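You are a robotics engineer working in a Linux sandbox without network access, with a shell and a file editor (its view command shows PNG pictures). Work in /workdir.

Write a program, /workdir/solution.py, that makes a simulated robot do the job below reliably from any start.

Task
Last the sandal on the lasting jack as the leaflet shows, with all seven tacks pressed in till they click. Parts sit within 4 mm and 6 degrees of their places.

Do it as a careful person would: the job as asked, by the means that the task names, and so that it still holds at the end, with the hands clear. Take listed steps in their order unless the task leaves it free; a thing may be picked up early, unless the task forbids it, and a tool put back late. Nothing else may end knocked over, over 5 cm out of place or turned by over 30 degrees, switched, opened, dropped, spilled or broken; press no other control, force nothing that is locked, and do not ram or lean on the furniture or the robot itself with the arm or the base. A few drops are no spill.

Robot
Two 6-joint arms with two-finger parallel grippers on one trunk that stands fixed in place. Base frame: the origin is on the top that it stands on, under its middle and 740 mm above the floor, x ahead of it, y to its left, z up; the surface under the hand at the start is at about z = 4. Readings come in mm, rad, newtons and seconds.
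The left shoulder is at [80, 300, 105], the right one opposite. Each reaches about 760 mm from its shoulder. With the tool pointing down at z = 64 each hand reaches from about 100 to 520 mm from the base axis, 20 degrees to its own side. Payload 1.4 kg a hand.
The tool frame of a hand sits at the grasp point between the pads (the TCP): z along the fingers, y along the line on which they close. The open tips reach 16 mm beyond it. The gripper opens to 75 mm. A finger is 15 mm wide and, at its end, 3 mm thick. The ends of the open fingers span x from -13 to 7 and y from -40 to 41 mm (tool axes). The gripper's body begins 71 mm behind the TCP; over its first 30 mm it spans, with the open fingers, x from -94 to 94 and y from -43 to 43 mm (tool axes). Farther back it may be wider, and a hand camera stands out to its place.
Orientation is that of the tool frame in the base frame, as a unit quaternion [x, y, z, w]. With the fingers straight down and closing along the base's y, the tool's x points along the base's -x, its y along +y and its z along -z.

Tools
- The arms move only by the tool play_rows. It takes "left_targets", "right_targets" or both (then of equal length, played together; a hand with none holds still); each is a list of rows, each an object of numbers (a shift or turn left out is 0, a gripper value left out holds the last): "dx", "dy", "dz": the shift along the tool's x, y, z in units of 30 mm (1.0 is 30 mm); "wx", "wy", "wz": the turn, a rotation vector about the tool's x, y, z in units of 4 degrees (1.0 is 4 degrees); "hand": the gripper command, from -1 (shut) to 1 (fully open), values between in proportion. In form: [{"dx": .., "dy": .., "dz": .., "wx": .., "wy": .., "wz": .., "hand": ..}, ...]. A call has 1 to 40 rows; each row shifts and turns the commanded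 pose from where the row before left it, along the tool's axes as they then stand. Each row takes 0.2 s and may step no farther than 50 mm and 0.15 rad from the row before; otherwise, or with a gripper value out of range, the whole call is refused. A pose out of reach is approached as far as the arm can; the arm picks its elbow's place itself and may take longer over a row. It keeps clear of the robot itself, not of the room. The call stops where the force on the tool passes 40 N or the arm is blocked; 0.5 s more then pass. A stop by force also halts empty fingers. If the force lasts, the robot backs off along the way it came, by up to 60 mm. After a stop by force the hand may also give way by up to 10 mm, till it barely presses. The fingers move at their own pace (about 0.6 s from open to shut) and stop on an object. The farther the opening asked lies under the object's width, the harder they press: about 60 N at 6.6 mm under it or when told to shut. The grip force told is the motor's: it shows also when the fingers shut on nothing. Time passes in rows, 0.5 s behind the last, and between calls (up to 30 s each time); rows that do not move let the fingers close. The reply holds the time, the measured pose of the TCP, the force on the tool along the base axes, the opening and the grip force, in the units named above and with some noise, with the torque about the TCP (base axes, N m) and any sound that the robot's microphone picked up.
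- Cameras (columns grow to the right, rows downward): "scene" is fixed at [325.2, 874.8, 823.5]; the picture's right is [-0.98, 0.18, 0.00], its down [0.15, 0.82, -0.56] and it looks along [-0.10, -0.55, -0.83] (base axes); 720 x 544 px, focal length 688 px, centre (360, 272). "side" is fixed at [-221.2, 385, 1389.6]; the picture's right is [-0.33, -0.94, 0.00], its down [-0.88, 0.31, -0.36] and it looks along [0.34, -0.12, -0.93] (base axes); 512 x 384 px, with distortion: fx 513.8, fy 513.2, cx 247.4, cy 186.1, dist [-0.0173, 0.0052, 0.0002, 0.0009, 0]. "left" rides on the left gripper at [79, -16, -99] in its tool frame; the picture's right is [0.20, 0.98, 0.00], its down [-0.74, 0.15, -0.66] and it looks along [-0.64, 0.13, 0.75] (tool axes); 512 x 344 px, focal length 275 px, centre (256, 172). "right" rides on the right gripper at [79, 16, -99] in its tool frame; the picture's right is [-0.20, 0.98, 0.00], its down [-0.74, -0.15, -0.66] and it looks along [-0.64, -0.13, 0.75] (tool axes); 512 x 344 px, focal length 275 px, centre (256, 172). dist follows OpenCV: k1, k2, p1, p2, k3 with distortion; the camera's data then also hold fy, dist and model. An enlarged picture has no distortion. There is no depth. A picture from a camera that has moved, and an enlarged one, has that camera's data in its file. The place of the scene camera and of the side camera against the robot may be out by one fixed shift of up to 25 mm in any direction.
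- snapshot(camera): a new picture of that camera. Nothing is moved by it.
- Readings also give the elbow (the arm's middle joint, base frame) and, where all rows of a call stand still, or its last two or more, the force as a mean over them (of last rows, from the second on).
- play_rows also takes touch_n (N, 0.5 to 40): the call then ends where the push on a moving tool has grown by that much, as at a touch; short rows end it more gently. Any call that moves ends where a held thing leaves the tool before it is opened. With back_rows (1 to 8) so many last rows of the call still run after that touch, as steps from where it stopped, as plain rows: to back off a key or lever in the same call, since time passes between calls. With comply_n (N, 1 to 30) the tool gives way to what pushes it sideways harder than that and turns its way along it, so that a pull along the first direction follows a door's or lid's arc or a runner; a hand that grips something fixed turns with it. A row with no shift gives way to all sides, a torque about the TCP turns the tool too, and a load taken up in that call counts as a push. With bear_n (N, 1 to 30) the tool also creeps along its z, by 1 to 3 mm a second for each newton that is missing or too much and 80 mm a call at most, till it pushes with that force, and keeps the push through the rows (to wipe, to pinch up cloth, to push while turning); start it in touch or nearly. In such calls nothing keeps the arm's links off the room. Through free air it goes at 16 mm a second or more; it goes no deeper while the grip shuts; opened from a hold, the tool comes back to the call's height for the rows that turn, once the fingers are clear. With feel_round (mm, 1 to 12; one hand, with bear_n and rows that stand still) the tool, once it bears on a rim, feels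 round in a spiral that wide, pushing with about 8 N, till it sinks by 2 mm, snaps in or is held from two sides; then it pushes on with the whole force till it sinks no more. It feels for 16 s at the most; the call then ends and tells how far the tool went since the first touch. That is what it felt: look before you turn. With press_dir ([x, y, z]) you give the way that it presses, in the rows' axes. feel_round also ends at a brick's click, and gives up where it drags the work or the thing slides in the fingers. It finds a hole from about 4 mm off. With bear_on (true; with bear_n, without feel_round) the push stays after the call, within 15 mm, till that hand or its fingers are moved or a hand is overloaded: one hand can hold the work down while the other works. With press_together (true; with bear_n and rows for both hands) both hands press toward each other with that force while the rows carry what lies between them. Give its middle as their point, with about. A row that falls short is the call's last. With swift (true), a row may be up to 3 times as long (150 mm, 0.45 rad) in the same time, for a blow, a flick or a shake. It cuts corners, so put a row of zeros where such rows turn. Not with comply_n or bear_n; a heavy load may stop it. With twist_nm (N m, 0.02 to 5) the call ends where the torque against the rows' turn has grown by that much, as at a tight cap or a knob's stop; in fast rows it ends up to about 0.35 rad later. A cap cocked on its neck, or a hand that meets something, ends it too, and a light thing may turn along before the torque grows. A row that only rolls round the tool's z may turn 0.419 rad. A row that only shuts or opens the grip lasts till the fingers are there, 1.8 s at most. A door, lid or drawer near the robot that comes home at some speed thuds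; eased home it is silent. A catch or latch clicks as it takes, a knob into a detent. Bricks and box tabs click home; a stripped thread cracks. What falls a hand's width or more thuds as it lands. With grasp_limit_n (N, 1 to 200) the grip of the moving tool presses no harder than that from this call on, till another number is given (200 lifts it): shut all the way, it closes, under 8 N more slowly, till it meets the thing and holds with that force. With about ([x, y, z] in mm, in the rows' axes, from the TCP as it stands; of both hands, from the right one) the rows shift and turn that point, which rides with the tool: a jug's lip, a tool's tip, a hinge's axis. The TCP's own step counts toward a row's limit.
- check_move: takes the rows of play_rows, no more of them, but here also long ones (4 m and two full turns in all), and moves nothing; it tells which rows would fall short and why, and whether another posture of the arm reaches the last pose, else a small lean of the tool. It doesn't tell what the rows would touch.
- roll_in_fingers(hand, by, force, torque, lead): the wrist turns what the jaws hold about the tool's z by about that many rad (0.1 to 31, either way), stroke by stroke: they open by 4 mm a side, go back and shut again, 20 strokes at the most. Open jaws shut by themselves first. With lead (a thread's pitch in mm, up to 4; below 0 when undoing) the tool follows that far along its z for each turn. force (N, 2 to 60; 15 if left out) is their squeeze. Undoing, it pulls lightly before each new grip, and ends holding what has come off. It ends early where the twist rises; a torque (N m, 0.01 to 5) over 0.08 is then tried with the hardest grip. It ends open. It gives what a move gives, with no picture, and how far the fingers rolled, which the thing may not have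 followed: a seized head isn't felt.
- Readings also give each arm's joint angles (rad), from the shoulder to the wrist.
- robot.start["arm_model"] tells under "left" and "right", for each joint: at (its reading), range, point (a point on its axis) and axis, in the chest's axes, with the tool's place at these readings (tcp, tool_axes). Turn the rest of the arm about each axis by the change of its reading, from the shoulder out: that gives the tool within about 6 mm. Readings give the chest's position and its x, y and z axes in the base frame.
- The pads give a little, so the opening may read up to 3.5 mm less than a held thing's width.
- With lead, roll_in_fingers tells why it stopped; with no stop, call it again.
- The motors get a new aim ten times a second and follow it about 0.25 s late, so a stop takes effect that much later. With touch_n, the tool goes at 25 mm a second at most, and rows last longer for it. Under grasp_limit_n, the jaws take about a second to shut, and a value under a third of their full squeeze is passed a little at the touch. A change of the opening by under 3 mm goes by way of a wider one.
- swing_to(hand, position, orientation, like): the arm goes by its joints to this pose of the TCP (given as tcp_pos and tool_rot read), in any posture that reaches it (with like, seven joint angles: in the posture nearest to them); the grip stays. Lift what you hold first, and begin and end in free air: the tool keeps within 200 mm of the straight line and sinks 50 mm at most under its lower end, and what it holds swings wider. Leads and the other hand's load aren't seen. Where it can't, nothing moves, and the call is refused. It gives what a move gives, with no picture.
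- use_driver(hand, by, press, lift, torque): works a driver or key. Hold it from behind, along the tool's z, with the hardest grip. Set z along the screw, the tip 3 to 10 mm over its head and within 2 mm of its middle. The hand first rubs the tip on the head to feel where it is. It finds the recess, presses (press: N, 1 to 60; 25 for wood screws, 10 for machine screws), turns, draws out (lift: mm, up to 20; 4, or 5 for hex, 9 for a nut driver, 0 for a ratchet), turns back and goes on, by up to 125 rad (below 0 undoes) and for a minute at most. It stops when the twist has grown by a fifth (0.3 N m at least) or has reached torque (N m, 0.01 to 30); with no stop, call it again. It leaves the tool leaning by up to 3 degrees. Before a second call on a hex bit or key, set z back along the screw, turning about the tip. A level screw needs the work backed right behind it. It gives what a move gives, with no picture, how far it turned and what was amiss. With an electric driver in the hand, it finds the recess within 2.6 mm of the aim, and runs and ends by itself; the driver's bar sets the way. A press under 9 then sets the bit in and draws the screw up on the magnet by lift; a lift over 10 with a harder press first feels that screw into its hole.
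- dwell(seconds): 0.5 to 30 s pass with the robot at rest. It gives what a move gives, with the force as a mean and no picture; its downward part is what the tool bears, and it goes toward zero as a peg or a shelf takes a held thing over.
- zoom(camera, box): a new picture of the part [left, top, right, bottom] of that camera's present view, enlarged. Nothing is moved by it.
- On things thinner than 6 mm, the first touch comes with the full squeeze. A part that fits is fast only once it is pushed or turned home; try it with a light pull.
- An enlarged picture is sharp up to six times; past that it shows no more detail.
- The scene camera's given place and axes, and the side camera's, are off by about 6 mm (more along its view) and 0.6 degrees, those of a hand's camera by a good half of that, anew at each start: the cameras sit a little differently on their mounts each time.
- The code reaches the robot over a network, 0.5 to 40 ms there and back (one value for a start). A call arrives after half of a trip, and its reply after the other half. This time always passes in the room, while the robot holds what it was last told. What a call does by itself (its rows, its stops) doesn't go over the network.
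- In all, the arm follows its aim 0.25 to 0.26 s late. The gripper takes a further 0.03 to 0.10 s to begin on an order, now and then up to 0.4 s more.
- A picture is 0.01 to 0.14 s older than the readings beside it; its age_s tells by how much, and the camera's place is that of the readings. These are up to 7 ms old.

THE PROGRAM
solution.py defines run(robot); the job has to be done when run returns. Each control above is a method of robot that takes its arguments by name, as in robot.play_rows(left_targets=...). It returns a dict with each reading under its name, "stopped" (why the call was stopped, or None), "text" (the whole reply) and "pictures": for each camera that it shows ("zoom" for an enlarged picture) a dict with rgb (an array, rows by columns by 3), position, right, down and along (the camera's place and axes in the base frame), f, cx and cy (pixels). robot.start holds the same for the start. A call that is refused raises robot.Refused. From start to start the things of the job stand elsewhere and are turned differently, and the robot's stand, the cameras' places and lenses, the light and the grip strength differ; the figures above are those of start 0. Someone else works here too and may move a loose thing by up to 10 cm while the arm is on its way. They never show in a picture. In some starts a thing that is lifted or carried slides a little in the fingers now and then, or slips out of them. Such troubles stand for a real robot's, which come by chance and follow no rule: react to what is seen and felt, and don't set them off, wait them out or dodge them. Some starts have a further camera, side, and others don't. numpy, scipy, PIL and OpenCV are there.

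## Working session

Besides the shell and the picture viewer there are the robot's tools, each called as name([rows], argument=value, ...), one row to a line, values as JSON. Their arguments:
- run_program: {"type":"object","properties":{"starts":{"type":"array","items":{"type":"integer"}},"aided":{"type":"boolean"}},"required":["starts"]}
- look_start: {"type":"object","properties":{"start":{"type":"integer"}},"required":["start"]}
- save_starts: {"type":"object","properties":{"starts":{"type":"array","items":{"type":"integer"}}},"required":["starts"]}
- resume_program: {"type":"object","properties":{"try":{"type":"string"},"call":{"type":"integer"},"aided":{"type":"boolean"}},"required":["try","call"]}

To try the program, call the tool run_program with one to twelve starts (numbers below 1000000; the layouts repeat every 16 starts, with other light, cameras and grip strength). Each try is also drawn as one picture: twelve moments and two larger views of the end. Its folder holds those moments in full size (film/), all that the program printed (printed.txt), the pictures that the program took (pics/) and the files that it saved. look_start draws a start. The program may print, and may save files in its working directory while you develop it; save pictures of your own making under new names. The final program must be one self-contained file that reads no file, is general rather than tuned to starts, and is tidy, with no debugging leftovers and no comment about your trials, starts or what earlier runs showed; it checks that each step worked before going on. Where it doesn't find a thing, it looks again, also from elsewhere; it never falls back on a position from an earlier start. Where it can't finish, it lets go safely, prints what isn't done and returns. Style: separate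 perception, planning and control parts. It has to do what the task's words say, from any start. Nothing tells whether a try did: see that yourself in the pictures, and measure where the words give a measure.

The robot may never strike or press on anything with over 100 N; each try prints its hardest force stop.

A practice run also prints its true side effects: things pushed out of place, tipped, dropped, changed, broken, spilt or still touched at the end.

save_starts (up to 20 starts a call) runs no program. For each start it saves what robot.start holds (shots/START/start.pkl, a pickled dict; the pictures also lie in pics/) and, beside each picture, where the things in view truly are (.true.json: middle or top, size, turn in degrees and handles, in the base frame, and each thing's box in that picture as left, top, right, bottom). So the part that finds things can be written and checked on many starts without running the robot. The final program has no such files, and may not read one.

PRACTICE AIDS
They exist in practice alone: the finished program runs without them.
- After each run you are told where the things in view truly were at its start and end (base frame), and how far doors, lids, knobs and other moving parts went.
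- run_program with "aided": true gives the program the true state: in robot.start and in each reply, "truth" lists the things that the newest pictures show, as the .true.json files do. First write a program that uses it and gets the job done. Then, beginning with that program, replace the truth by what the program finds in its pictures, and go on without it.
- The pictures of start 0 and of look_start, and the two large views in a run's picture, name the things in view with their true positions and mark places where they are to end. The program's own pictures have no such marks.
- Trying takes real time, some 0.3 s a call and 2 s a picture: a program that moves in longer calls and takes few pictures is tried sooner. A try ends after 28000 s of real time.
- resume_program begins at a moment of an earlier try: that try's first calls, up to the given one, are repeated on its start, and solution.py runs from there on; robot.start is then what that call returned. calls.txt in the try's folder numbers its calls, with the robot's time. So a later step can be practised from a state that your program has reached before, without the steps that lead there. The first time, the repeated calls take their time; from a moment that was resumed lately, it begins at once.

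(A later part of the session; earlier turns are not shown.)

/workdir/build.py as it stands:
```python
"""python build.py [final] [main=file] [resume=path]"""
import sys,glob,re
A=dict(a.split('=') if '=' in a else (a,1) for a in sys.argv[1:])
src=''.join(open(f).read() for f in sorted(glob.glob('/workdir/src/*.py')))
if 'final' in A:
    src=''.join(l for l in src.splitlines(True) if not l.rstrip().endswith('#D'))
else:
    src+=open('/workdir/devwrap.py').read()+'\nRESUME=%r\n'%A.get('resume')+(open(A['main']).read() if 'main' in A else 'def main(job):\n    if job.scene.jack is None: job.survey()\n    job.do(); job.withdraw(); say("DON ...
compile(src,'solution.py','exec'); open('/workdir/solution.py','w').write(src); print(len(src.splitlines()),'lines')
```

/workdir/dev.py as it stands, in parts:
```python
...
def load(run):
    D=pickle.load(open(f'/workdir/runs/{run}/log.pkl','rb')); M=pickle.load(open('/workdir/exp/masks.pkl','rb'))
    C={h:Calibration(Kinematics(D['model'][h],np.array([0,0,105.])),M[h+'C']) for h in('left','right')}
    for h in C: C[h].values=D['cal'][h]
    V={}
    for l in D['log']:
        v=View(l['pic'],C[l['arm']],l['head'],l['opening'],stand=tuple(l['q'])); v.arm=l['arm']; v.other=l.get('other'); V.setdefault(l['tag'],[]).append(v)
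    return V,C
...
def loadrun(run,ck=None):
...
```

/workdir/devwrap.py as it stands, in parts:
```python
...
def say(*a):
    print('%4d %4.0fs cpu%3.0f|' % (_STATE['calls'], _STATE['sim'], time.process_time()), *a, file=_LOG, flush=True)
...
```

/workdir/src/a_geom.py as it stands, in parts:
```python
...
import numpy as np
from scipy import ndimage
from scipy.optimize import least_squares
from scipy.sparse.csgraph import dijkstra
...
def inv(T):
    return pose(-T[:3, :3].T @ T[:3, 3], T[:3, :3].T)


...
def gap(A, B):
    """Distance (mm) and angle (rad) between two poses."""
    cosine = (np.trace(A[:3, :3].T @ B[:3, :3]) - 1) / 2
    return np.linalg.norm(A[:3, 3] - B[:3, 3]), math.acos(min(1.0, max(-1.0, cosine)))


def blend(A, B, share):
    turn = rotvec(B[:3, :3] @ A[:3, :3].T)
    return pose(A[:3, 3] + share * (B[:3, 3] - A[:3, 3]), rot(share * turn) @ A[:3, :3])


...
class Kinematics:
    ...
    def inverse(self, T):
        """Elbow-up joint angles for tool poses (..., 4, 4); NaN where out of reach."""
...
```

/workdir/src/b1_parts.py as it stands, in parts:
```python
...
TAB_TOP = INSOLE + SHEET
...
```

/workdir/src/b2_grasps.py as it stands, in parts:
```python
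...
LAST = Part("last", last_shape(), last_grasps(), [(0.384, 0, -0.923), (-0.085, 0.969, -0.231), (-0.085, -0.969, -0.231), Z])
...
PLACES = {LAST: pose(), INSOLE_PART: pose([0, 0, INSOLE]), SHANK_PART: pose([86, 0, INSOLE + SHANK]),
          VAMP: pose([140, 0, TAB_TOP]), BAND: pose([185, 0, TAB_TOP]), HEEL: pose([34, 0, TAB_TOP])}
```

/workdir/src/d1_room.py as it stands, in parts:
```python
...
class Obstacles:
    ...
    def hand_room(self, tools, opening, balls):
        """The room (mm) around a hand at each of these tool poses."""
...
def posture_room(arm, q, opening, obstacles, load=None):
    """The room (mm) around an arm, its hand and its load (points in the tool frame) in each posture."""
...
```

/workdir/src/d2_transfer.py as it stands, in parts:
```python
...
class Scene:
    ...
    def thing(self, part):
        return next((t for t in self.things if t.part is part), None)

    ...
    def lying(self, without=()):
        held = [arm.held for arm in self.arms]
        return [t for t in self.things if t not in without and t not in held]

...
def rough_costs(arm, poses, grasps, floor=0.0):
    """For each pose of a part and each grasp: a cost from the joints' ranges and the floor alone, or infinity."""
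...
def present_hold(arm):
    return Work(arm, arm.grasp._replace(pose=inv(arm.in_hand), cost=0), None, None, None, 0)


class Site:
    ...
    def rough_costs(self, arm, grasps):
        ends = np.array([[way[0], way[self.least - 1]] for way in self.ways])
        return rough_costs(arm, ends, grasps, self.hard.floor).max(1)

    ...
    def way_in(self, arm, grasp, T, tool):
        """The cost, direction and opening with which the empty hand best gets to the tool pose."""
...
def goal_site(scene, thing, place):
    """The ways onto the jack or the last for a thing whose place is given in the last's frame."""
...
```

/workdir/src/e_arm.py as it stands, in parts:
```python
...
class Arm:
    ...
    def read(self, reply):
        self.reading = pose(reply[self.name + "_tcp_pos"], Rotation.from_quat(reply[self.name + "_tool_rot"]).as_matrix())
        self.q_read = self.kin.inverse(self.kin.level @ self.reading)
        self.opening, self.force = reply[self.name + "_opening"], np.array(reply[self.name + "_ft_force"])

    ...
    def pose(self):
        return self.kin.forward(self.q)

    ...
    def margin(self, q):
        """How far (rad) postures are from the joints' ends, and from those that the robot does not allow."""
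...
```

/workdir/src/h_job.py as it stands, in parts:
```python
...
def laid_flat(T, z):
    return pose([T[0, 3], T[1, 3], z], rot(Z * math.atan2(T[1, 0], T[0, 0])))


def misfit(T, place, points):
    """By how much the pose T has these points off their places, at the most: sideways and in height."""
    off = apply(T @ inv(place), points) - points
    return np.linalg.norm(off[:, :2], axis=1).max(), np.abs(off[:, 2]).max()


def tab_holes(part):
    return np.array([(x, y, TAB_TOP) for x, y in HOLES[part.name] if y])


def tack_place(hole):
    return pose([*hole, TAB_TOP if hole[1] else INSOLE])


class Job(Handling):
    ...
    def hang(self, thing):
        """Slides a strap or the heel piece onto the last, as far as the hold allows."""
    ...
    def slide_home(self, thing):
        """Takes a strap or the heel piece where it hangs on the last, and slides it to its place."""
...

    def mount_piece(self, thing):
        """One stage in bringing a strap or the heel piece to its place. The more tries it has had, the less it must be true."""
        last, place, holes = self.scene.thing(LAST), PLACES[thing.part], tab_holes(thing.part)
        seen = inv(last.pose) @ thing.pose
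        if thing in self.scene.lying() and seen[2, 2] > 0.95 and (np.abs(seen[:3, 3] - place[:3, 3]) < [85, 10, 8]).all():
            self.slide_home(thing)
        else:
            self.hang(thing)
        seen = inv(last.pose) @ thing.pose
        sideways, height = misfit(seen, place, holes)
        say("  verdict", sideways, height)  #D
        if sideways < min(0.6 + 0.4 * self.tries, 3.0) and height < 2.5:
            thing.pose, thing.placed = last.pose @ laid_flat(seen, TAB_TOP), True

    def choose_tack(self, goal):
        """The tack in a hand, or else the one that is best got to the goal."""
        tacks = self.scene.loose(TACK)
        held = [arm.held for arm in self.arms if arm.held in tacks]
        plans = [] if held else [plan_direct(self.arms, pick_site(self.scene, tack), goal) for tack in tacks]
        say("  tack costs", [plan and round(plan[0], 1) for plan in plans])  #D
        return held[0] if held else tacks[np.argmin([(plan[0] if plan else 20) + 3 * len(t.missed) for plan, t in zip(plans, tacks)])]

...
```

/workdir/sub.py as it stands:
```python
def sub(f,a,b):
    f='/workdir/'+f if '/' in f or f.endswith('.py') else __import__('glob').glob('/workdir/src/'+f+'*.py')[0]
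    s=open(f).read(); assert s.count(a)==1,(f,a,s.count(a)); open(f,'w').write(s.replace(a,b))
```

```bash
cd /workdir && python - <<'E'
from sub import sub
sub('e_','''        """Plays commanded poses as rows."""
        rows, self.command = self.rows(commands), commands[-1]
''','''        """Plays commanded poses as rows; a step that is too long for a row takes several."""
        steps = [(a, b, int(np.divide(gap(a, b), (49, 0.145)).max()) + 1) for a, b in zip([self.command, *commands], commands)]
        rows = self.rows([blend(a, b, (k + 1) / count) for a, b, count in steps for k in range(count)])
        self.command = commands[-1]
''')
sub('h_','''                except Trouble as trouble:
                    say("TROUBLE", trouble)  #D''','''                except (Trouble, self.robot.Refused) as trouble:
                    say("TROUBLE", trouble)  #D''')
sub('h_','''    except Trouble as trouble:
        left''','''    except (Trouble, robot.Refused) as trouble:
        left''')
E
python build.py resume=/workdir/runs/027_start2/ck/0200.pkl
```

```text
3215 lines
```

resume_program(try="027_start2", call=200)

```text
start 2: the program ran to its end; ended at 555 s after 179 calls; force stops 0; side effects: none; picture: runs/041_start2/film.png
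truly, at the start (base frame, mm): flat-soled last middle [423.0, 127.0, 56.0], turned -90.0 degrees; punched insole middle [413.0, -143.0, 15.0], turned -90.0 degrees; short shank middle [499.0, -163.0, 1.0], turned -156.0 degrees; pink vamp strap middle [367.0, 88.0, 17.0], turned 22.0 degrees; glitter toe band middle [125.0, -108.0, 16.0], turned 66.0 degrees; gold heel piece middle [145.0, 32.0, 14.0], turned -105.0 degrees; lasting tack middle [346.0, -87.0, 6.0], turned 18.0 degrees; lasting tack middle [210.0, -99.0, 6.0], turned 26.0 degrees; lasting tack middle [181.0, 302.0, 6.0], turned -167.0 degrees; lasting tack middle [510.0, 169.0, 6.0], turned -107.0 degrees; lasting tack middle [518.0, -29.0, 6.0], turned 117.0 degrees; lasting tack middle [189.0, 106.0, 6.0], turned 90.0 degrees; lasting tack middle [332.0, 315.0, 6.0], turned -172.0 degrees; jewel stud middle [438.0, -394.0, 22.0], turned 0.0 degrees; bent shank middle [258.0, -372.0, 35.0], turned 0.0 degrees; tall silver strap middle [470.0, -462.0, 34.0], turned 0.0 degrees
truly, at the end (base frame, mm): flat-soled last middle [278.0, -28.0, 103.0], turned -90.0 degrees; punched insole middle [278.0, -28.0, 137.0], turned -90.0 degrees; short shank middle [278.0, -1.0, 140.0], turned -90.0 degrees; pink vamp strap middle [279.0, -55.0, 114.0], turned -92.0 degrees; glitter toe band middle [279.0, -102.0, 122.0], turned -91.0 degrees; gold heel piece middle [145.0, 32.0, 14.0], turned -105.0 degrees; lasting tack middle [210.0, -99.0, 6.0], turned 26.0 degrees; lasting tack middle [305.0, -55.0, 139.0], turned -13.0 degrees; lasting tack middle [518.0, -29.0, 6.0], turned 117.0 degrees; lasting tack middle [189.0, 106.0, 6.0], turned 90.0 degrees; lasting tack middle [251.0, -55.0, 140.0], turned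 31.0 degrees; tall silver strap middle [470.0, -462.0, 34.0], turned 0.0 degrees; padded heel pin middle [498.0, -546.0, 33.0], turned 0.0 degrees; low glitter strap middle [524.0, -462.0, 25.0], turned 0.0 degrees; jewel stud middle [438.0, -394.0, 22.0], turned 0.0 degrees; left footbed middle [311.0, -454.0, 33.0], turned 0.0 degrees
GAVE UP no hand can slide the toe band home
```

```bash
cd /workdir && X="settle\|found \|blind\|touch \|measured\|CHECK\|watch\|refit\|in hand\|lined\|shut\|short\|TEXT.*snap" W=130 ./lg "" 130
```

```text
/workdir/runs/041_start2
 200 0s| STEP vamp strap (140, -27) 1
 200 0s| tack costs [1.2, None, None, 0.7, 1.2, None, None]
 201 325s| PICK tack left width 11.9 open 35.9 cost 0.18+0.45 [0.08 -0.55 -0.83]
 230 362s| pressed 4 [[-1 -0 5.6]] [0.1 0.7 5.8] False
 231 363s| pressed 6.5 [[-1 -0.5 3.4]] [-1 2.1 5.1] False
 232 364s| pressed 9.5 [[-2.1 -1 -2.4]] [-0.4 -0.1 9.5] True
 237 368s| inspected 0.71 0.71 | 0.92 1.18 [140.4 -0.3 4.4] [-0 -0.3 -1.4]
 237 368s| inspected 0.69 0.75 | 0.87 1.08 [140.3 -0.2 4.1] [-0.7 0.3 -1.4]
 237 368s| STEP vamp strap (140, 27) 1
 237 368s| tack costs [1.2, None, None, 1.1, None, None]
 240 375s| may reach left [186 312 21] True
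 240 375s| PICK tack left width 11.9 open 35.9 cost 0.63+0.45 [0.13 -0.54 -0.83]
 272 411s| pressed 4 [[-0.4 0.6 5.9]] [0.7 0.2 3.3] False
 273 413s| pressed 6.5 [[-0.4 0.7 3]] [0.7 -0.2 8.5] False
 274 414s| pressed 9.5 [[-0.3 0.3 -2.9]] [-2 0.5 7.9] True
 277 418s| STEP toe band None 1
 278 423s| PICK toe band right width 22 open 46 cost 0.44+0.04 [-0.33 -0.08 -0.94]
 294 442s| way [[250, 0, 14.7], [236, 0, 14.7], [222, 0, 13.4], [211, 0, 12.3]]
 313 466s| inspected 0.67 0.33 | 0.95 1.06 [212.4 -1 5] [-0.1 -0.7 -0.6]
 313 466s| inspected 0.60 0.32 | 0.47 1.10 [212.4 -4 10.6] [-1.3 -3.5 -1.6]
 313 466s| inspected 0.66 0.32 | 0.95 1.06 [212.4 -1 5] [-0.1 -0.8 -0.5]
 313 466s| inspected 0.64 0.32 | 0.56 1.04 [212.9 -2.4 6.9] [4.2 -1.7 -0.9]
 313 466s| verdict 27.640738386046078 0.8575809638760505
 313 466s| STEP toe band None 2
 341 500s| inspected 0.62 0.70 | 0.96 0.91 [184.5 0.6 4.7] [-0.2 -0.5 -1.3]
 341 500s| inspected 0.62 0.70 | 0.95 0.90 [184.5 0.6 4.7] [-0.2 -0.5 -1.3]
 341 500s| inspected 0.64 0.70 | 0.95 0.90 [184.5 0.6 4.7] [-0.2 -0.5 -1.3]
 341 500s| inspected 0.63 0.70 | 0.95 0.90 [184.5 0.6 4.7] [-0.2 -0.5 -1.4]
 341 500s| verdict 1.8853479122667018 0.42077104598817794
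 341 500s| STEP toe band None 3
 373 541s| inspected 0.26 0.05 | 0.25 1.34 [129.7 5 -2.7] [0.2 2.8 3.6]
 373 541s| inspected 0.27 0.05 | 0.25 1.33 [129.4 3.2 -3.2] [1.4 2.8 4]
 373 541s| inspected 0.16 0.07 | 0.25 1.38 [128.1 8 -4.8] [-0.5 6.5 9.1]
 373 541s| inspected 0.22 0.08 | 0.25 1.37 [128.2 7.4 -5] [-0.3 7.3 8.8]
 378 549s| examined toe band [278 -105 120] [280 -107 120] 0.86 0.79
 378 549s| TROUBLE the toe band has not stayed where it was put
 378 549s| STEP toe band None 4
 378 549s| TROUBLE no hand can slide the toe band home
 378 549s| STEP toe band None 5
 378 549s| TROUBLE no hand can slide the toe band home
 378 549s| STEP toe band None 6
 378 549s| TROUBLE no hand can slide the toe band home
 378 549s| STEP toe band None 7
 378 549s| TROUBLE no hand can slide the toe band home
 378 549s| STEP toe band None 8
 378 549s| TROUBLE no hand can slide the toe band home
 378 549s| STEP toe band None 9
 378 549s| TROUBLE no hand can slide the toe band home
 378 549s| GAVE UP no hand can slide the toe band home
 379 555s| real 261.4197111129761
```

```bash
cd /workdir && X="found \|blind\|CHECK\|inspected" W=170 ./lg "" 400 | awk '$1>=313 && $1<=373' | cut -d'|' -f1,2 | sed 's/ [0-9]*s|//'; ./ov - '034*' '035*' '036*' '037[0-3]'
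```

```text
 313 verdict 27.640738386046078 0.8575809638760505
 313 STEP toe band None 2
 316 refit toe band 0.95 0.41 [1.2 -0.2 -1.4] [0.2 1 -1.4] [0.7 0 0.1]
 318 refit toe band 0.93 0.91 [-0.1 -0.4 0.1] [0.4 -0 0.1] [-0.1 0.1 -0.1]
 319 settle [-0.6 0.9 0.1 0 0 -0]
 320 settle [0.6 1.2 0.2 -0.1 -0 -0]
 321 settle [0 -0.5 -0.2 -0.4 0 -0]
 322 touch 4 3.7 [1.5 0.4 1.2]
 323 touch 6 3.8 [0.7 -0.3 1.1]
 324 shut toe band 21 22.2 for 22 [-0.2 0.8 1] [-1.4 -0.7 0]
 324 watch 13 0.42 [[-0.9, 0.4, 0.4]] own 1.02
 327 measured 2 0.58 0.63 
 327 measured 2 0.59 0.63 
 328 short [[1.1, 0.6, 0.3], [1.1, 0.6, 0.6]] [0.3 0 -0.1] [-0.3 0.9 -0.3]
 329 short [[1.6, -0, 0.6], [1.6, -0, 0.7]] [0.1 -0.2 0] [-1.9 -2.6 -2.9]
 330 settle [0.1 0.6 -0.1 0.2 -0.1 -0]
 331 settle [0.2 0.2 -0.1 0.1 -0.1 0.1]
 331 watch 16 0.36 [[-0.9, 0.4, 0.4]] own 0.83
 333 measured 2 0.63 0.67 
 333 lined up [[0.9, -0.1, 0.2], [0.9, -0.1, 0]]
 333 settle [0.1 1 -0 -0.2 -0.1 0]
 334 settle [0.4 -0 -0.1 -0.3 -0.1 0.3]
 336 measured 4 0.63 1.35 
 336 lined up [[-0.3, -0.2, 0.3], [0.3, -0.2, 0.1]]
 341 verdict 1.8853479122667018 0.42077104598817794
 341 STEP toe band None 3
 344 refit toe band 0.88 0.32 [1.6 -0.6 -1.9] [0.5 1.3 -1.9] [1.1 -0 0.2]
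 346 refit toe band 0.8 0.44 [0.6 -0.3 -1.6] [0.1 0.5 -1.6] [0.5 -0.4 0.2]
 347 settle [0.5 0.9 -0.4 -0 0 0]
 348 settle [-0.8 -0.3 0.8 -0.2 0.1 0.3]
 349 settle [-0.4 -0.7 -0.1 -0.2 0.2 -0.2]
 350 touch 4 2.2 [0.2 1.2 2.6]
 351 shut toe band 21 22 for 22 [-1.1 1.1 0] [-1.1 -1.1 -0]
 351 watch 11 0.43 [[-0.9, 0.2, 0.2]] own 1.02
 354 measured 2 0.56 0.61 
 354 measured 2 0.55 0.61 
 355 short [[-0.8, 0.5, -1.1], [-0.5, 0.5, -1]] [0.2 -0.1 -0.4] [-0.3 1.6 -0.2]
 356 short [[-1.7, 0.4, -0.9], [-1.5, 0.3, -1]] [-0 -0.2 -0.3] [-1 -1.2 -2]
 357 settle [0.4 0.8 0.2 -0 0.1 0.1]
 358 settle [0.4 0.9 0.1 -0.1 0 0.3]
 359 settle [-0.1 0.3 0 -0.1 0.1 0.1]
 359 watch 14 0.39 [[-1, 0.2, 0.2], [-0.4, 0.5, 0.8]] own 0.94
 363 measured 3 0.60 0.73 
 363 measured 3 0.58 0.73 
 363 lined up [[-1.3, -0.3, 0.1], [-0.8, -0.3, 0.1]]
 363 settle [0.5 1 -0.1 -1.6 0 0.2]
 364 settle [-0.3 -0.2 0.2 -0.1 0 0]
 366 measured 5 0.57 1.19 
 366 measured 2 0.50 0.45 
 366 lined up [[-2.2, 0.5, -1.3], [-2.1, 0.5, -1.3]]
 366 settle [-0.4 -0 0.3 -0.1 0 0.1]
 368 measured 5 0.57 1.18 
 368 measured 2 0.51 0.46 
 368 lined up [[-2.2, 0.5, -1.3], [-2.1, 0.6, -1.3]]
 368 settle [-0.4 -0 0.3 -0.2 -0 0.1]
['0360_m', '0362_m', '0363_m', '0365_m', '0366_m', '0367_m', '0368_m', '0372_i', '0373_i']
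```

View /tmp/a.png

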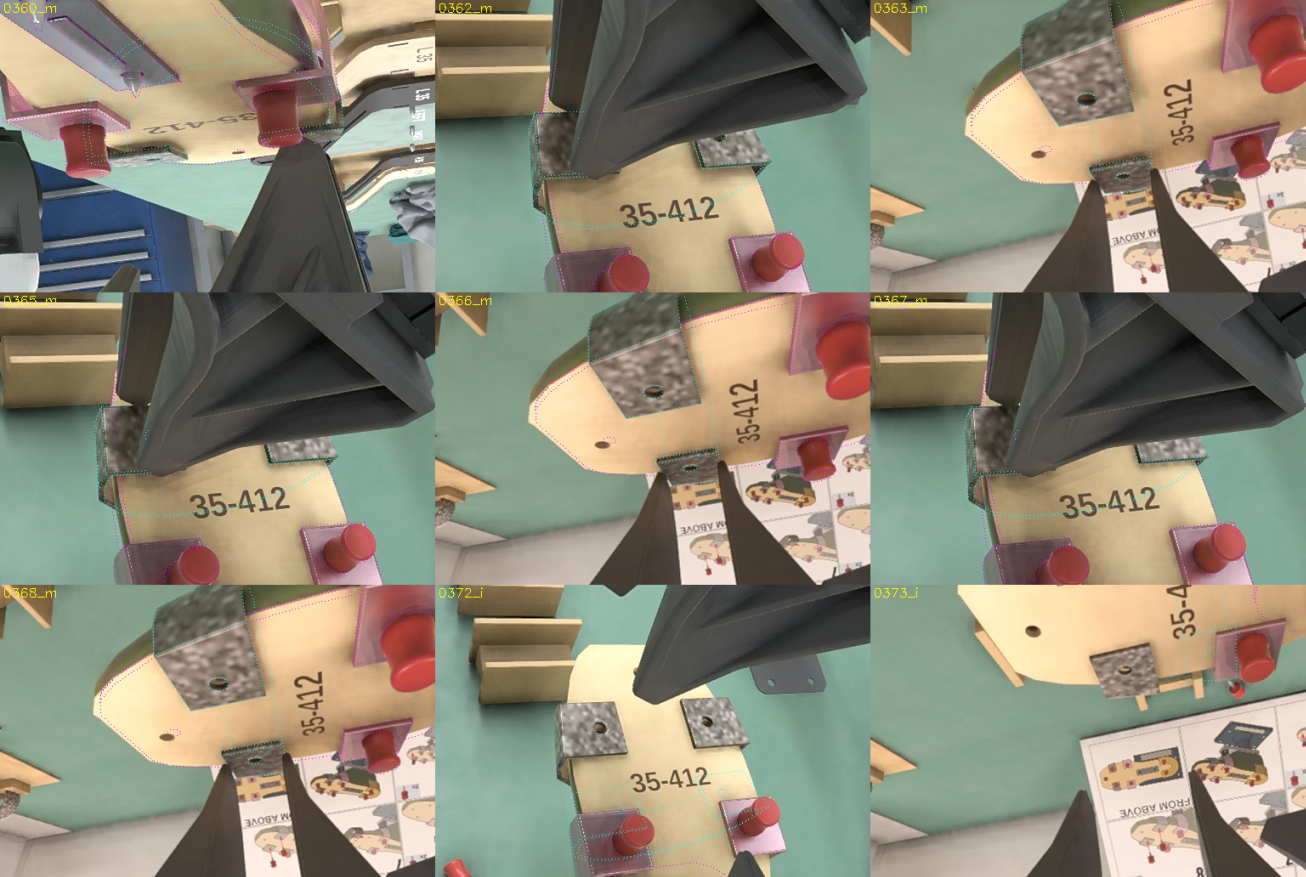

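```bash
cd /workdir && python - <<'E'
import pickle,glob,numpy as np
for f in sorted(glob.glob('runs/041_start2/ck/*.pkl')):
    S=pickle.load(open(f,'rb')); print(f[-8:],S['tag'],max(np.abs(d['pose'][:3,:3]@d['pose'][:3,:3].T-np.eye(3)).max() for n,d in S['things']))
E
sed -n 36,70p src/a_geom.py
```

```text
0211.pkl tack held 4.042248202829057e-09
0237.pkl after step 1.8178515615030477e-07
0252.pkl tack held 1.8178515615030477e-07
0277.pkl after step 2.7238058064593673e-06
0294.pkl toe band held 2.7238058064593673e-06
0313.pkl after step 0.0002538331026792351
0341.pkl after step 0.011354006982411402
0378.pkl gave up 0.29576185667715527
0379.pkl end 0.29576185667715527

def pose(position=(0, 0, 0), rotation=None):
    T = np.eye(4)
    T[:3, 3] = position
    if rotation is not None:
        T[:3, :3] = rotation
    return T


def twist(v):
    """The pose given by a shift v[:3] and a rotation vector v[3:]."""
    return pose(v[:3], rot(v[3:6]))


def inv(T):
    return pose(-T[:3, :3].T @ T[:3, 3], T[:3, :3].T)


def apply(T, points):
    return np.asarray(points, float) @ T[:3, :3].T + T[:3, 3]


def carried(poses, points):
    """The same points in each of many poses: (..., number of points, 3)."""
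    return points @ np.swapaxes(poses[..., :3, :3], -1, -2) + poses[..., None, :3, 3]


def shifted(T, by):
    """The pose moved by one shift, or by each of many."""
    by = np.asarray(by, float)
    out = np.broadcast_to(T, np.broadcast_shapes(T.shape[:-2], by.shape[:-1]) + (4, 4)).copy()
    out[..., :3, 3] += by
    return out
```

```bash
cd /workdir && python - <<'E'
from sub import sub
sub('a_','''def inv(T):
    return pose(-T[:3, :3].T @ T[:3, 3], T[:3, :3].T)


''','')
sub('a_','from scipy import ndimage\n','from numpy.linalg import inv\nfrom scipy import ndimage\n')
s=open('src/h_job.py').read()
a=s.index('    def mount_piece'); b=s.index('    def choose_tack')
s=s[:a]+'''    def mount_piece(self, thing):
        """One stage in bringing a strap or the heel piece to its place. The more tries it has had, the less it must be true."""
        last, place = self.scene.thing(LAST), PLACES[thing.part]

        def within(sideways, height):
            off = misfit(inv(last.pose) @ thing.pose, place, tab_holes(thing.part))
            say("  verdict", np.round(off, 1))  #D
            return thing in self.scene.lying() and off[0] < sideways and off[1] < height

        tolerance = min(1.0 + 0.3 * self.tries, 3.0)
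        if not within(90, 9):
            self.hang(thing)
        elif not within(tolerance - 0.5, 2.5):
            self.slide_home(thing)
        if within(tolerance, 2.5):
            thing.pose, thing.placed = last.pose @ laid_flat(inv(last.pose) @ thing.pose, TAB_TOP), True

'''+s[b:]
open('src/h_job.py','w').write(s)
E
python - <<'E'
import pickle,numpy as np
from scipy.spatial.transform import Rotation
S=pickle.load(open('/workdir/runs/041_start2/ck/0277.pkl','rb'))
for n,d in S['things']: d['pose'][:3,:3]=Rotation.from_matrix(d['pose'][:3,:3]).as_matrix()
pickle.dump(S,open('/workdir/runs/041_start2/ck/0277.pkl','wb'))
E
python build.py resume=/workdir/runs/041_start2/ck/0277.pkl; grep -c . runs/041_start2/calls.txt; sed -n '275,279p' runs/041_start2/calls.txt | cut -c1-100
```

```text
3215 lines
379
275 415.0 s play_rows
276 416.2 s play_rows
277 418.1 s play_rows
278 423.3 s play_rows
279 432.0 s play_rows
```

resume_program(try="041_start2", call=277)

```text
start 2: the program ran to its end; ended at 798 s after 295 calls; force stops 0; side effects: jack tack4 is still touched; picture: runs/042_start2/film.png
truly, at the start (base frame, mm): flat-soled last middle [423.0, 127.0, 56.0], turned -90.0 degrees; punched insole middle [413.0, -143.0, 15.0], turned -90.0 degrees; short shank middle [499.0, -163.0, 1.0], turned -156.0 degrees; pink vamp strap middle [367.0, 88.0, 17.0], turned 22.0 degrees; glitter toe band middle [125.0, -108.0, 16.0], turned 66.0 degrees; gold heel piece middle [145.0, 32.0, 14.0], turned -105.0 degrees; lasting tack middle [346.0, -87.0, 6.0], turned 18.0 degrees; lasting tack middle [210.0, -99.0, 6.0], turned 26.0 degrees; lasting tack middle [181.0, 302.0, 6.0], turned -167.0 degrees; lasting tack middle [510.0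, 169.0, 6.0], turned -107.0 degrees; lasting tack middle [518.0, -29.0, 6.0], turned 117.0 degrees; lasting tack middle [189.0, 106.0, 6.0], turned 90.0 degrees; lasting tack middle [332.0, 315.0, 6.0], turned -172.0 degrees; jewel stud middle [438.0, -394.0, 22.0], turned 0.0 degrees; bent shank middle [258.0, -372.0, 35.0], turned 0.0 degrees; tall silver strap middle [470.0, -462.0, 34.0], turned 0.0 degrees
truly, at the end (base frame, mm): flat-soled last middle [279.0, -28.0, 103.0], turned -89.0 degrees; punched insole middle [279.0, -28.0, 137.0], turned -89.0 degrees; short shank middle [279.0, -1.0, 140.0], turned -89.0 degrees; pink vamp strap middle [280.0, -56.0, 114.0], turned -91.0 degrees; glitter toe band middle [279.0, -101.0, 122.0], turned -89.0 degrees; gold heel piece middle [279.0, 63.0, 126.0], turned -89.0 degrees; lasting tack middle [255.0, -100.0, 139.0], turned 109.0 degrees; lasting tack middle [303.0, -100.0, 140.0], turned 167.0 degrees; lasting tack middle [306.0, -55.0, 139.0], turned -13.0 degrees; lasting tack middle [406.0, 504.0, 215.0], turned -61.0 degrees; lasting tack middle [518.0, -29.0, 6.0], turned 117.0 degrees; lasting tack middle [189.0, 106.0, 6.0], turned 90.0 degrees; lasting tack middle [252.0, -55.0, 140.0], turned 32.0 degrees; tall silver strap middle [470.0, -462.0, 34.0], turned 0.0 degrees; padded heel pin middle [498.0, -546.0, 33.0], turned 0.0 degrees; jewel stud middle [438.0, -394.0, 22.0], turned 0.0 degrees
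GAVE UP there is no room to lay the tack down
```

```bash
cd /workdir && X="settle\|found \|blind\|touch \|measured\|CHECK\|watch\|refit\|in hand\|lined\|shut\|short\|TEXT.*snap" W=110 ./lg "" 130 | sed 's/ [0-9]*s|//'
```

```text
/workdir/runs/042_start2
 277 STEP toe band None 1
 277 verdict [195.6 108.9]
 278 PICK toe band right width 22 open 46 cost 0.44+0.04 [-0.33 -0.08 -0.94]
 292 way [[250, 0, 14.7], [236, 0, 14.7], [222, 0, 13.4], [211, 0, 12.3]]
 307 inspected 0.67 0.33 | 0.96 1.02 [211.6 -0.7 5] [-0.1 -0.7 -0.3]
 307 inspected 0.60 0.32 | 0.42 1.06 [210.5 -3.6 10.2] [-1.4 -2.8 -1.6]
 307 inspected 0.67 0.33 | 0.96 1.03 [211.6 -0.7 5] [-0.1 -0.8 -0.3]
 307 inspected 0.67 0.32 | 0.46 1.00 [211.2 -2 7.1] [5.3 -2.6 -0.3]
 307 verdict [26.7 0.8]
 307 STEP toe band None 2
 307 verdict [26.7 0.8]
 307 verdict [26.7 0.8]
 367 inspected 0.61 0.70 | 0.94 0.92 [195.1 0.5 5.3] [0.3 -1.2 -1.1]
 367 inspected 0.60 0.70 | 0.94 0.92 [195.2 0.6 5.3] [0.3 -1.2 -1]
 367 inspected 0.62 0.69 | 0.94 0.92 [195.1 0.6 5.3] [0.3 -1.2 -1]
 367 inspected 0.62 0.69 | 0.94 0.92 [195.1 0.6 5.3] [0.3 -1.2 -1.1]
 367 verdict [10.6 1.3]
 367 STEP toe band None 3
 367 verdict [10.6 1.3]
 367 verdict [10.6 1.3]
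 402 inspected 0.61 0.49 | 0.96 0.70 [185.6 0.2 4.6] [-0.3 -0.4 -0.6]
 402 inspected 0.60 0.50 | 0.96 0.70 [185.6 0.1 4.7] [-0.4 -0.4 -0.3]
 402 inspected 0.60 0.50 | 0.89 0.66 [185.8 0.5 3.6] [1.4 -0.4 -0.1]
 402 inspected 0.59 0.50 | 0.89 0.65 [185.8 0.6 3.5] [1.5 -0.3 -0]
 402 verdict [0.8 0.6]
 402 STEP toe band (185, -24) 1
 402 tack costs [1.2, None, None, None, None]
 403 PICK tack right width 11.9 open 35.9 cost 0.28+0.90 [-0.1 0.32 -0.94]
 423 pressed 4 [[-0.9 -1.5 4.7]] [-1.2 1.4 4.1] False
 424 pressed 6.5 [[-0.9 -1.7 -0.1]] [0.5 1 7.3] False
 426 pressed 9.5 [[-0.9 -2.5 -6.4]] [-1.9 -0.6 12.2] True
 431 inspected 0.67 0.77 | 0.88 1.04 [185.6 -1.6 4] [-0.2 -0.4 -0.3]
 431 inspected 0.67 0.76 | 0.76 0.97 [184.8 -1.3 3.7] [-1.1 -1.3 0.4]
 431 STEP toe band (185, 24) 1
 431 tack costs [None, None, None, None]
 434 may reach right [202 -107 15] True
 434 PICK tack right width 26 open 50 cost 1.34+2.62 [0.67 0.31 -0.67]
 454 LAY tack [168.3 -76.06 5.93]
 462 PICK tack right width 11.9 open 35.9 cost 0.22+0.22 [-0.12 0.67 -0.74]
 486 pressed 4 [[0.9 -1.5 6]] [0.4 0.9 4.3] False
 487 pressed 6.5 [[0.8 -2.1 1.3]] [0.8 -2.2 7.6] False
 488 pressed 9.5 [[1.4 -1.9 -2.8]] [-0.7 -3.1 10.8] True
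 491 STEP heel piece None 1
 491 verdict [142.2 110]
 492 PICK heel piece right width 58.3 open 75 cost 0.00+0.21 [0.13 0.52 -0.84]
 502 way [[2, 0, 13.2], [16, 0, 9.2], [28, 0, 7.2], [34, 0, 4.2]]
 533 inspected 0.78 0.62 | 0.95 1.77 [34.2 0.7 4.4] [0.8 -0.6 -0.3]
 533 verdict [0.8 0.4]
 533 STEP heel piece (34, -16) 1
 533 tack costs [None, None, 1.3]
 534 PICK tack left width 11.9 open 35.9 cost 0.20+0.45 [0.54 -0.18 -0.82]
 543 TROUBLE there is no room to lay the tack down
 544 STEP heel piece (34, -16) 2
 544 tack costs []
 544 TROUBLE there is no room to lay the tack down
 545 SET ASIDE tack
 545 TROUBLE there is no room to lay the tack down
 546 SET ASIDE tack
 546 TROUBLE there is no room to lay the tack down
 547 SET ASIDE tack
 547 LAY tack [158.18 -1.97 5.93]
 555 STEP heel piece (34, -16) 5
 555 tack costs [None, None, 1]
 555 PICK tack left width 11.9 open 35.9 cost 0.20+0.22 [-0.32 -0.58 -0.75]
 566 TROUBLE there is no room to lay the tack down
 567 SET ASIDE tack
 567 TROUBLE there is no room to lay the tack down
 568 SET ASIDE tack
 568 TROUBLE there is no room to lay the tack down
 569 SET ASIDE tack
 569 TROUBLE there is no room to lay the tack down
 570 SET ASIDE tack
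 570 TROUBLE there is no room to lay the tack down
 570 GAVE UP there is no room to lay the tack down
 571 SET ASIDE tack
 572 real 579.2594838142395
```

```bash
cd /workdir && X="found \|blind\|CHECK\|inspected\|settle" W=170 ./lg "" 600 | awk '($1>=307 && $1<=367) || ($1>=534 && $1<=543)' | sed 's/ [0-9]*s|//';  X="found " W=170 ./lg "" 900 | awk '($1>=322 && $1<=345)' | grep settle | sed 's/ [0-9]*s| settle//' | tr '\n' ' '; python - <<'E'
from devscene import *
job,V=loadrun('042_start2','0543'); s=job.scene; arm=job.arms[0]; t=arm.held
goal=goal_site(s,t,tack_place((34,-16)))
print(dpose if 0 else '',(inv(arm.grasp.pose)).round(2),arm.in_hand.round(2))
for g in (arm.grasp,present_hold(arm).grasp):
    R=goal.rough_costs(arm,[g])[:,0]; print(R.round(1))
    for w in np.flatnonzero(np.isfinite(R)):
        tools=goal.ways[w]@g.pose; q=arm.kin.inverse(tools); print(w,arm.margin(q).round(2),goal.hard.hand_room(tools,12,arm.balls).round(1),posture_room(arm,q,12,goal.hard).round(1),bool(goal.way_in(arm,g,goal.ways[w][-1],tools[-1])))
E
```

```text
 307 verdict [26.7 0.8]
 307 STEP toe band None 2
 307 verdict [26.7 0.8]
 307 verdict [26.7 0.8]
 310 refit toe band 0.96 0.43 [1.5 -0.4 -1.6] [0.4 1.3 -1.5] [0.7 0.1 0.1]
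 312 refit toe band 0.94 0.92 [-0.2 0.3 0.2] [-0.2 -0.2 0.2] [-0.1 0.2 -0]
 316 touch 4 3.5 [0.8 1 0.7]
 317 touch 6 3.8 [-1 0.7 2.6]
 318 shut toe band 21.2 20.9 for 22 [-0.4 2 1.2] [-1.5 -0.1 -0]
 318 watch 13 0.42 [[-0.9, 0.4, 0.4]] own 1.02
 321 measured 2 0.59 0.63 | 0.84 1.07 base [0.2 0.5 -0.8] [-0 1.1 0.3] held [1.7 -0.6 -1] [-2.3 0.9 -0.4] [-0.6, 0.1, -0.1]
 321 measured 2 0.59 0.63 | 0.84 1.06 base [0.2 0.5 -0.8] [-0 0.9 0.3] held [1.7 -0.6 -1] [-2.3 0.9 -0.4] [-0.8, -0.3, -0.5]
 322 short [[-0.2, -0.2, 1.2], [-0.3, -0.2, 0.8]] [-0.4 0.2 0.1] [1 0.5 1.7]
 323 short [[1.6, -0.2, 0.5], [1.4, -0.2, 0.6]] [0.1 -0.3 0.2] [-0.7 -0.5 -0.3]
 332 watch 16 0.36 [[-0.9, 0.4, 0.3]] own 0.83
 334 measured 2 0.63 0.62 | 0.87 1.04 base [-3.9 0.1 -0.4] [0.1 -0 0.3] held [-0.4 -0.2 0.8] [0.4 0.1 0] [-1.1, 2.3, -0.8]
 334 lined up [[9, -0.3, 0.4], [9.6, -0.3, 0.2]]
 344 measured 4 0.63 1.26 | 0.86 2.07 base [0.1 0.7 0.4] [0.2 0.3 0.2] held [0.2 0.2 -0.7] [-0.6 0.2 0] [-0.5, 2.4, 0]
 344 lined up [[9.1, -0.2, 0.1], [9.5, -0.2, 0.2]]
 354 measured 4 0.60 1.25 | 0.85 2.07 base [-0 0.4 0.1] [-0 -0.1 0.1] held [-0.1 -0 0.1] [0.2 0.1 0] [-0.4, 2.5, 0.1]
 354 measured 2 0.64 0.63 | 0.85 1.04 base [0.1 0.7 0] [0.1 -0.2 0.1] held [-0.2 -0 0.1] [0.1 0.5 0.3] [-0.4, 2, -0.3]
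 354 lined up [[9, -0, 0.1], [9.6, -0, 0.2]]
 367 verdict [10.6 1.3]
 367 STEP toe band None 3
 367 verdict [10.6 1.3]
 367 verdict [10.6 1.3]
 534 PICK tack left width 11.9 open 35.9 cost 0.20+0.45 [0.54 -0.18 -0.82]
 536 refit tack 0.74 1 [0.9 0.9 0.6] [0.7 1.1 -0.6] [0.1 1.2 -0.4]
 538 refit tack 0.69 2 [-0.1 -1 -0.9] [-0.9 -1 -0.2] [-0.1 0.4 -0.5]
 541 shut tack 10.4 56.2 for 11.9 [-1.3 0.6 1.6] [0.2 -0.8 0]
 543 in hand tack 0.51 0.86 [2.6 -0.4 2.7] [-0.6 4 0.4]
 543 TROUBLE there is no room to lay the tack down
 324 [0.4 7.8 0.1 0.9 0 -0]  325 [0.8 7.5 0.1 0.7 0.1 -0.1]  326 [0.7 6.5 -0 0.7 -0.1 0.1]  327 [0.7 6 0 0.5 0 0.2]  328 [0.5 6.1 -0 0.6 0.1 -0]  329 [0.5 6 -0 0.7 0.1 0]  330 [0.5 6.1 0 0.7 0.1 0.1]  331 [0.5 5.8 -0 0.7 0.2 0.1]  334 [0.4 9.3 0.2 0.9 -0.2 0.3]  335 [-0 9.8 0.2 0.9 0.1 0.3]  336 [-0.3 9.7 0.3 1.2 0.2 0.1]  337 [-0.2 9.8 0.3 1.1 0.3 0.2]  338 [-0.4 9.7 0.3 1.1 0.2 0.1]  339 [-0.4 9.7 0.3 1.3 0.2 0.1]  340 [0.5 8.9 0.3 0.9 0.1 0.3]  341 [-0.5 9.8 0.3 1.2 0.2 0.1]  344 [0.3 9.3 0.3 1.1 0 0.2]  345 [0.6 9.4 0.4 1 0.2 0.3]  [[-0.56  0.    0.83 -3.98]
 [ 0.    1.    0.    0.  ]
 [-0.83 -0.   -0.56 17.67]
 [ 0.    0.    0.    1.  ]] [[-0.63 -0.    0.78 -0.55]
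 [ 0.01  1.    0.01 -0.56]
 [-0.78  0.01 -0.63 12.62]
 [ 0.    0.    0.    1.  ]]
[inf inf inf inf inf inf inf 0.3 inf inf inf inf 0.2 inf inf inf]
7 [0.23 0.3  0.34] [19.3  8.7  0.5] [19.3  8.7  0.5] True
12 [0.24 0.24 0.25] [20.   8.7  1.7] [20.   8.7  1.7] True
[inf inf inf inf inf inf inf 0.3 inf inf inf inf 0.4 inf inf inf]
7 [0.23 0.3  0.34] [15.9  5.4 -1.9] [15.9  5.3 -1.9] False
12 [0.21 0.21 0.21] [15.9  5.4 -1.9] [15.9  5.4 -1.9] False
```

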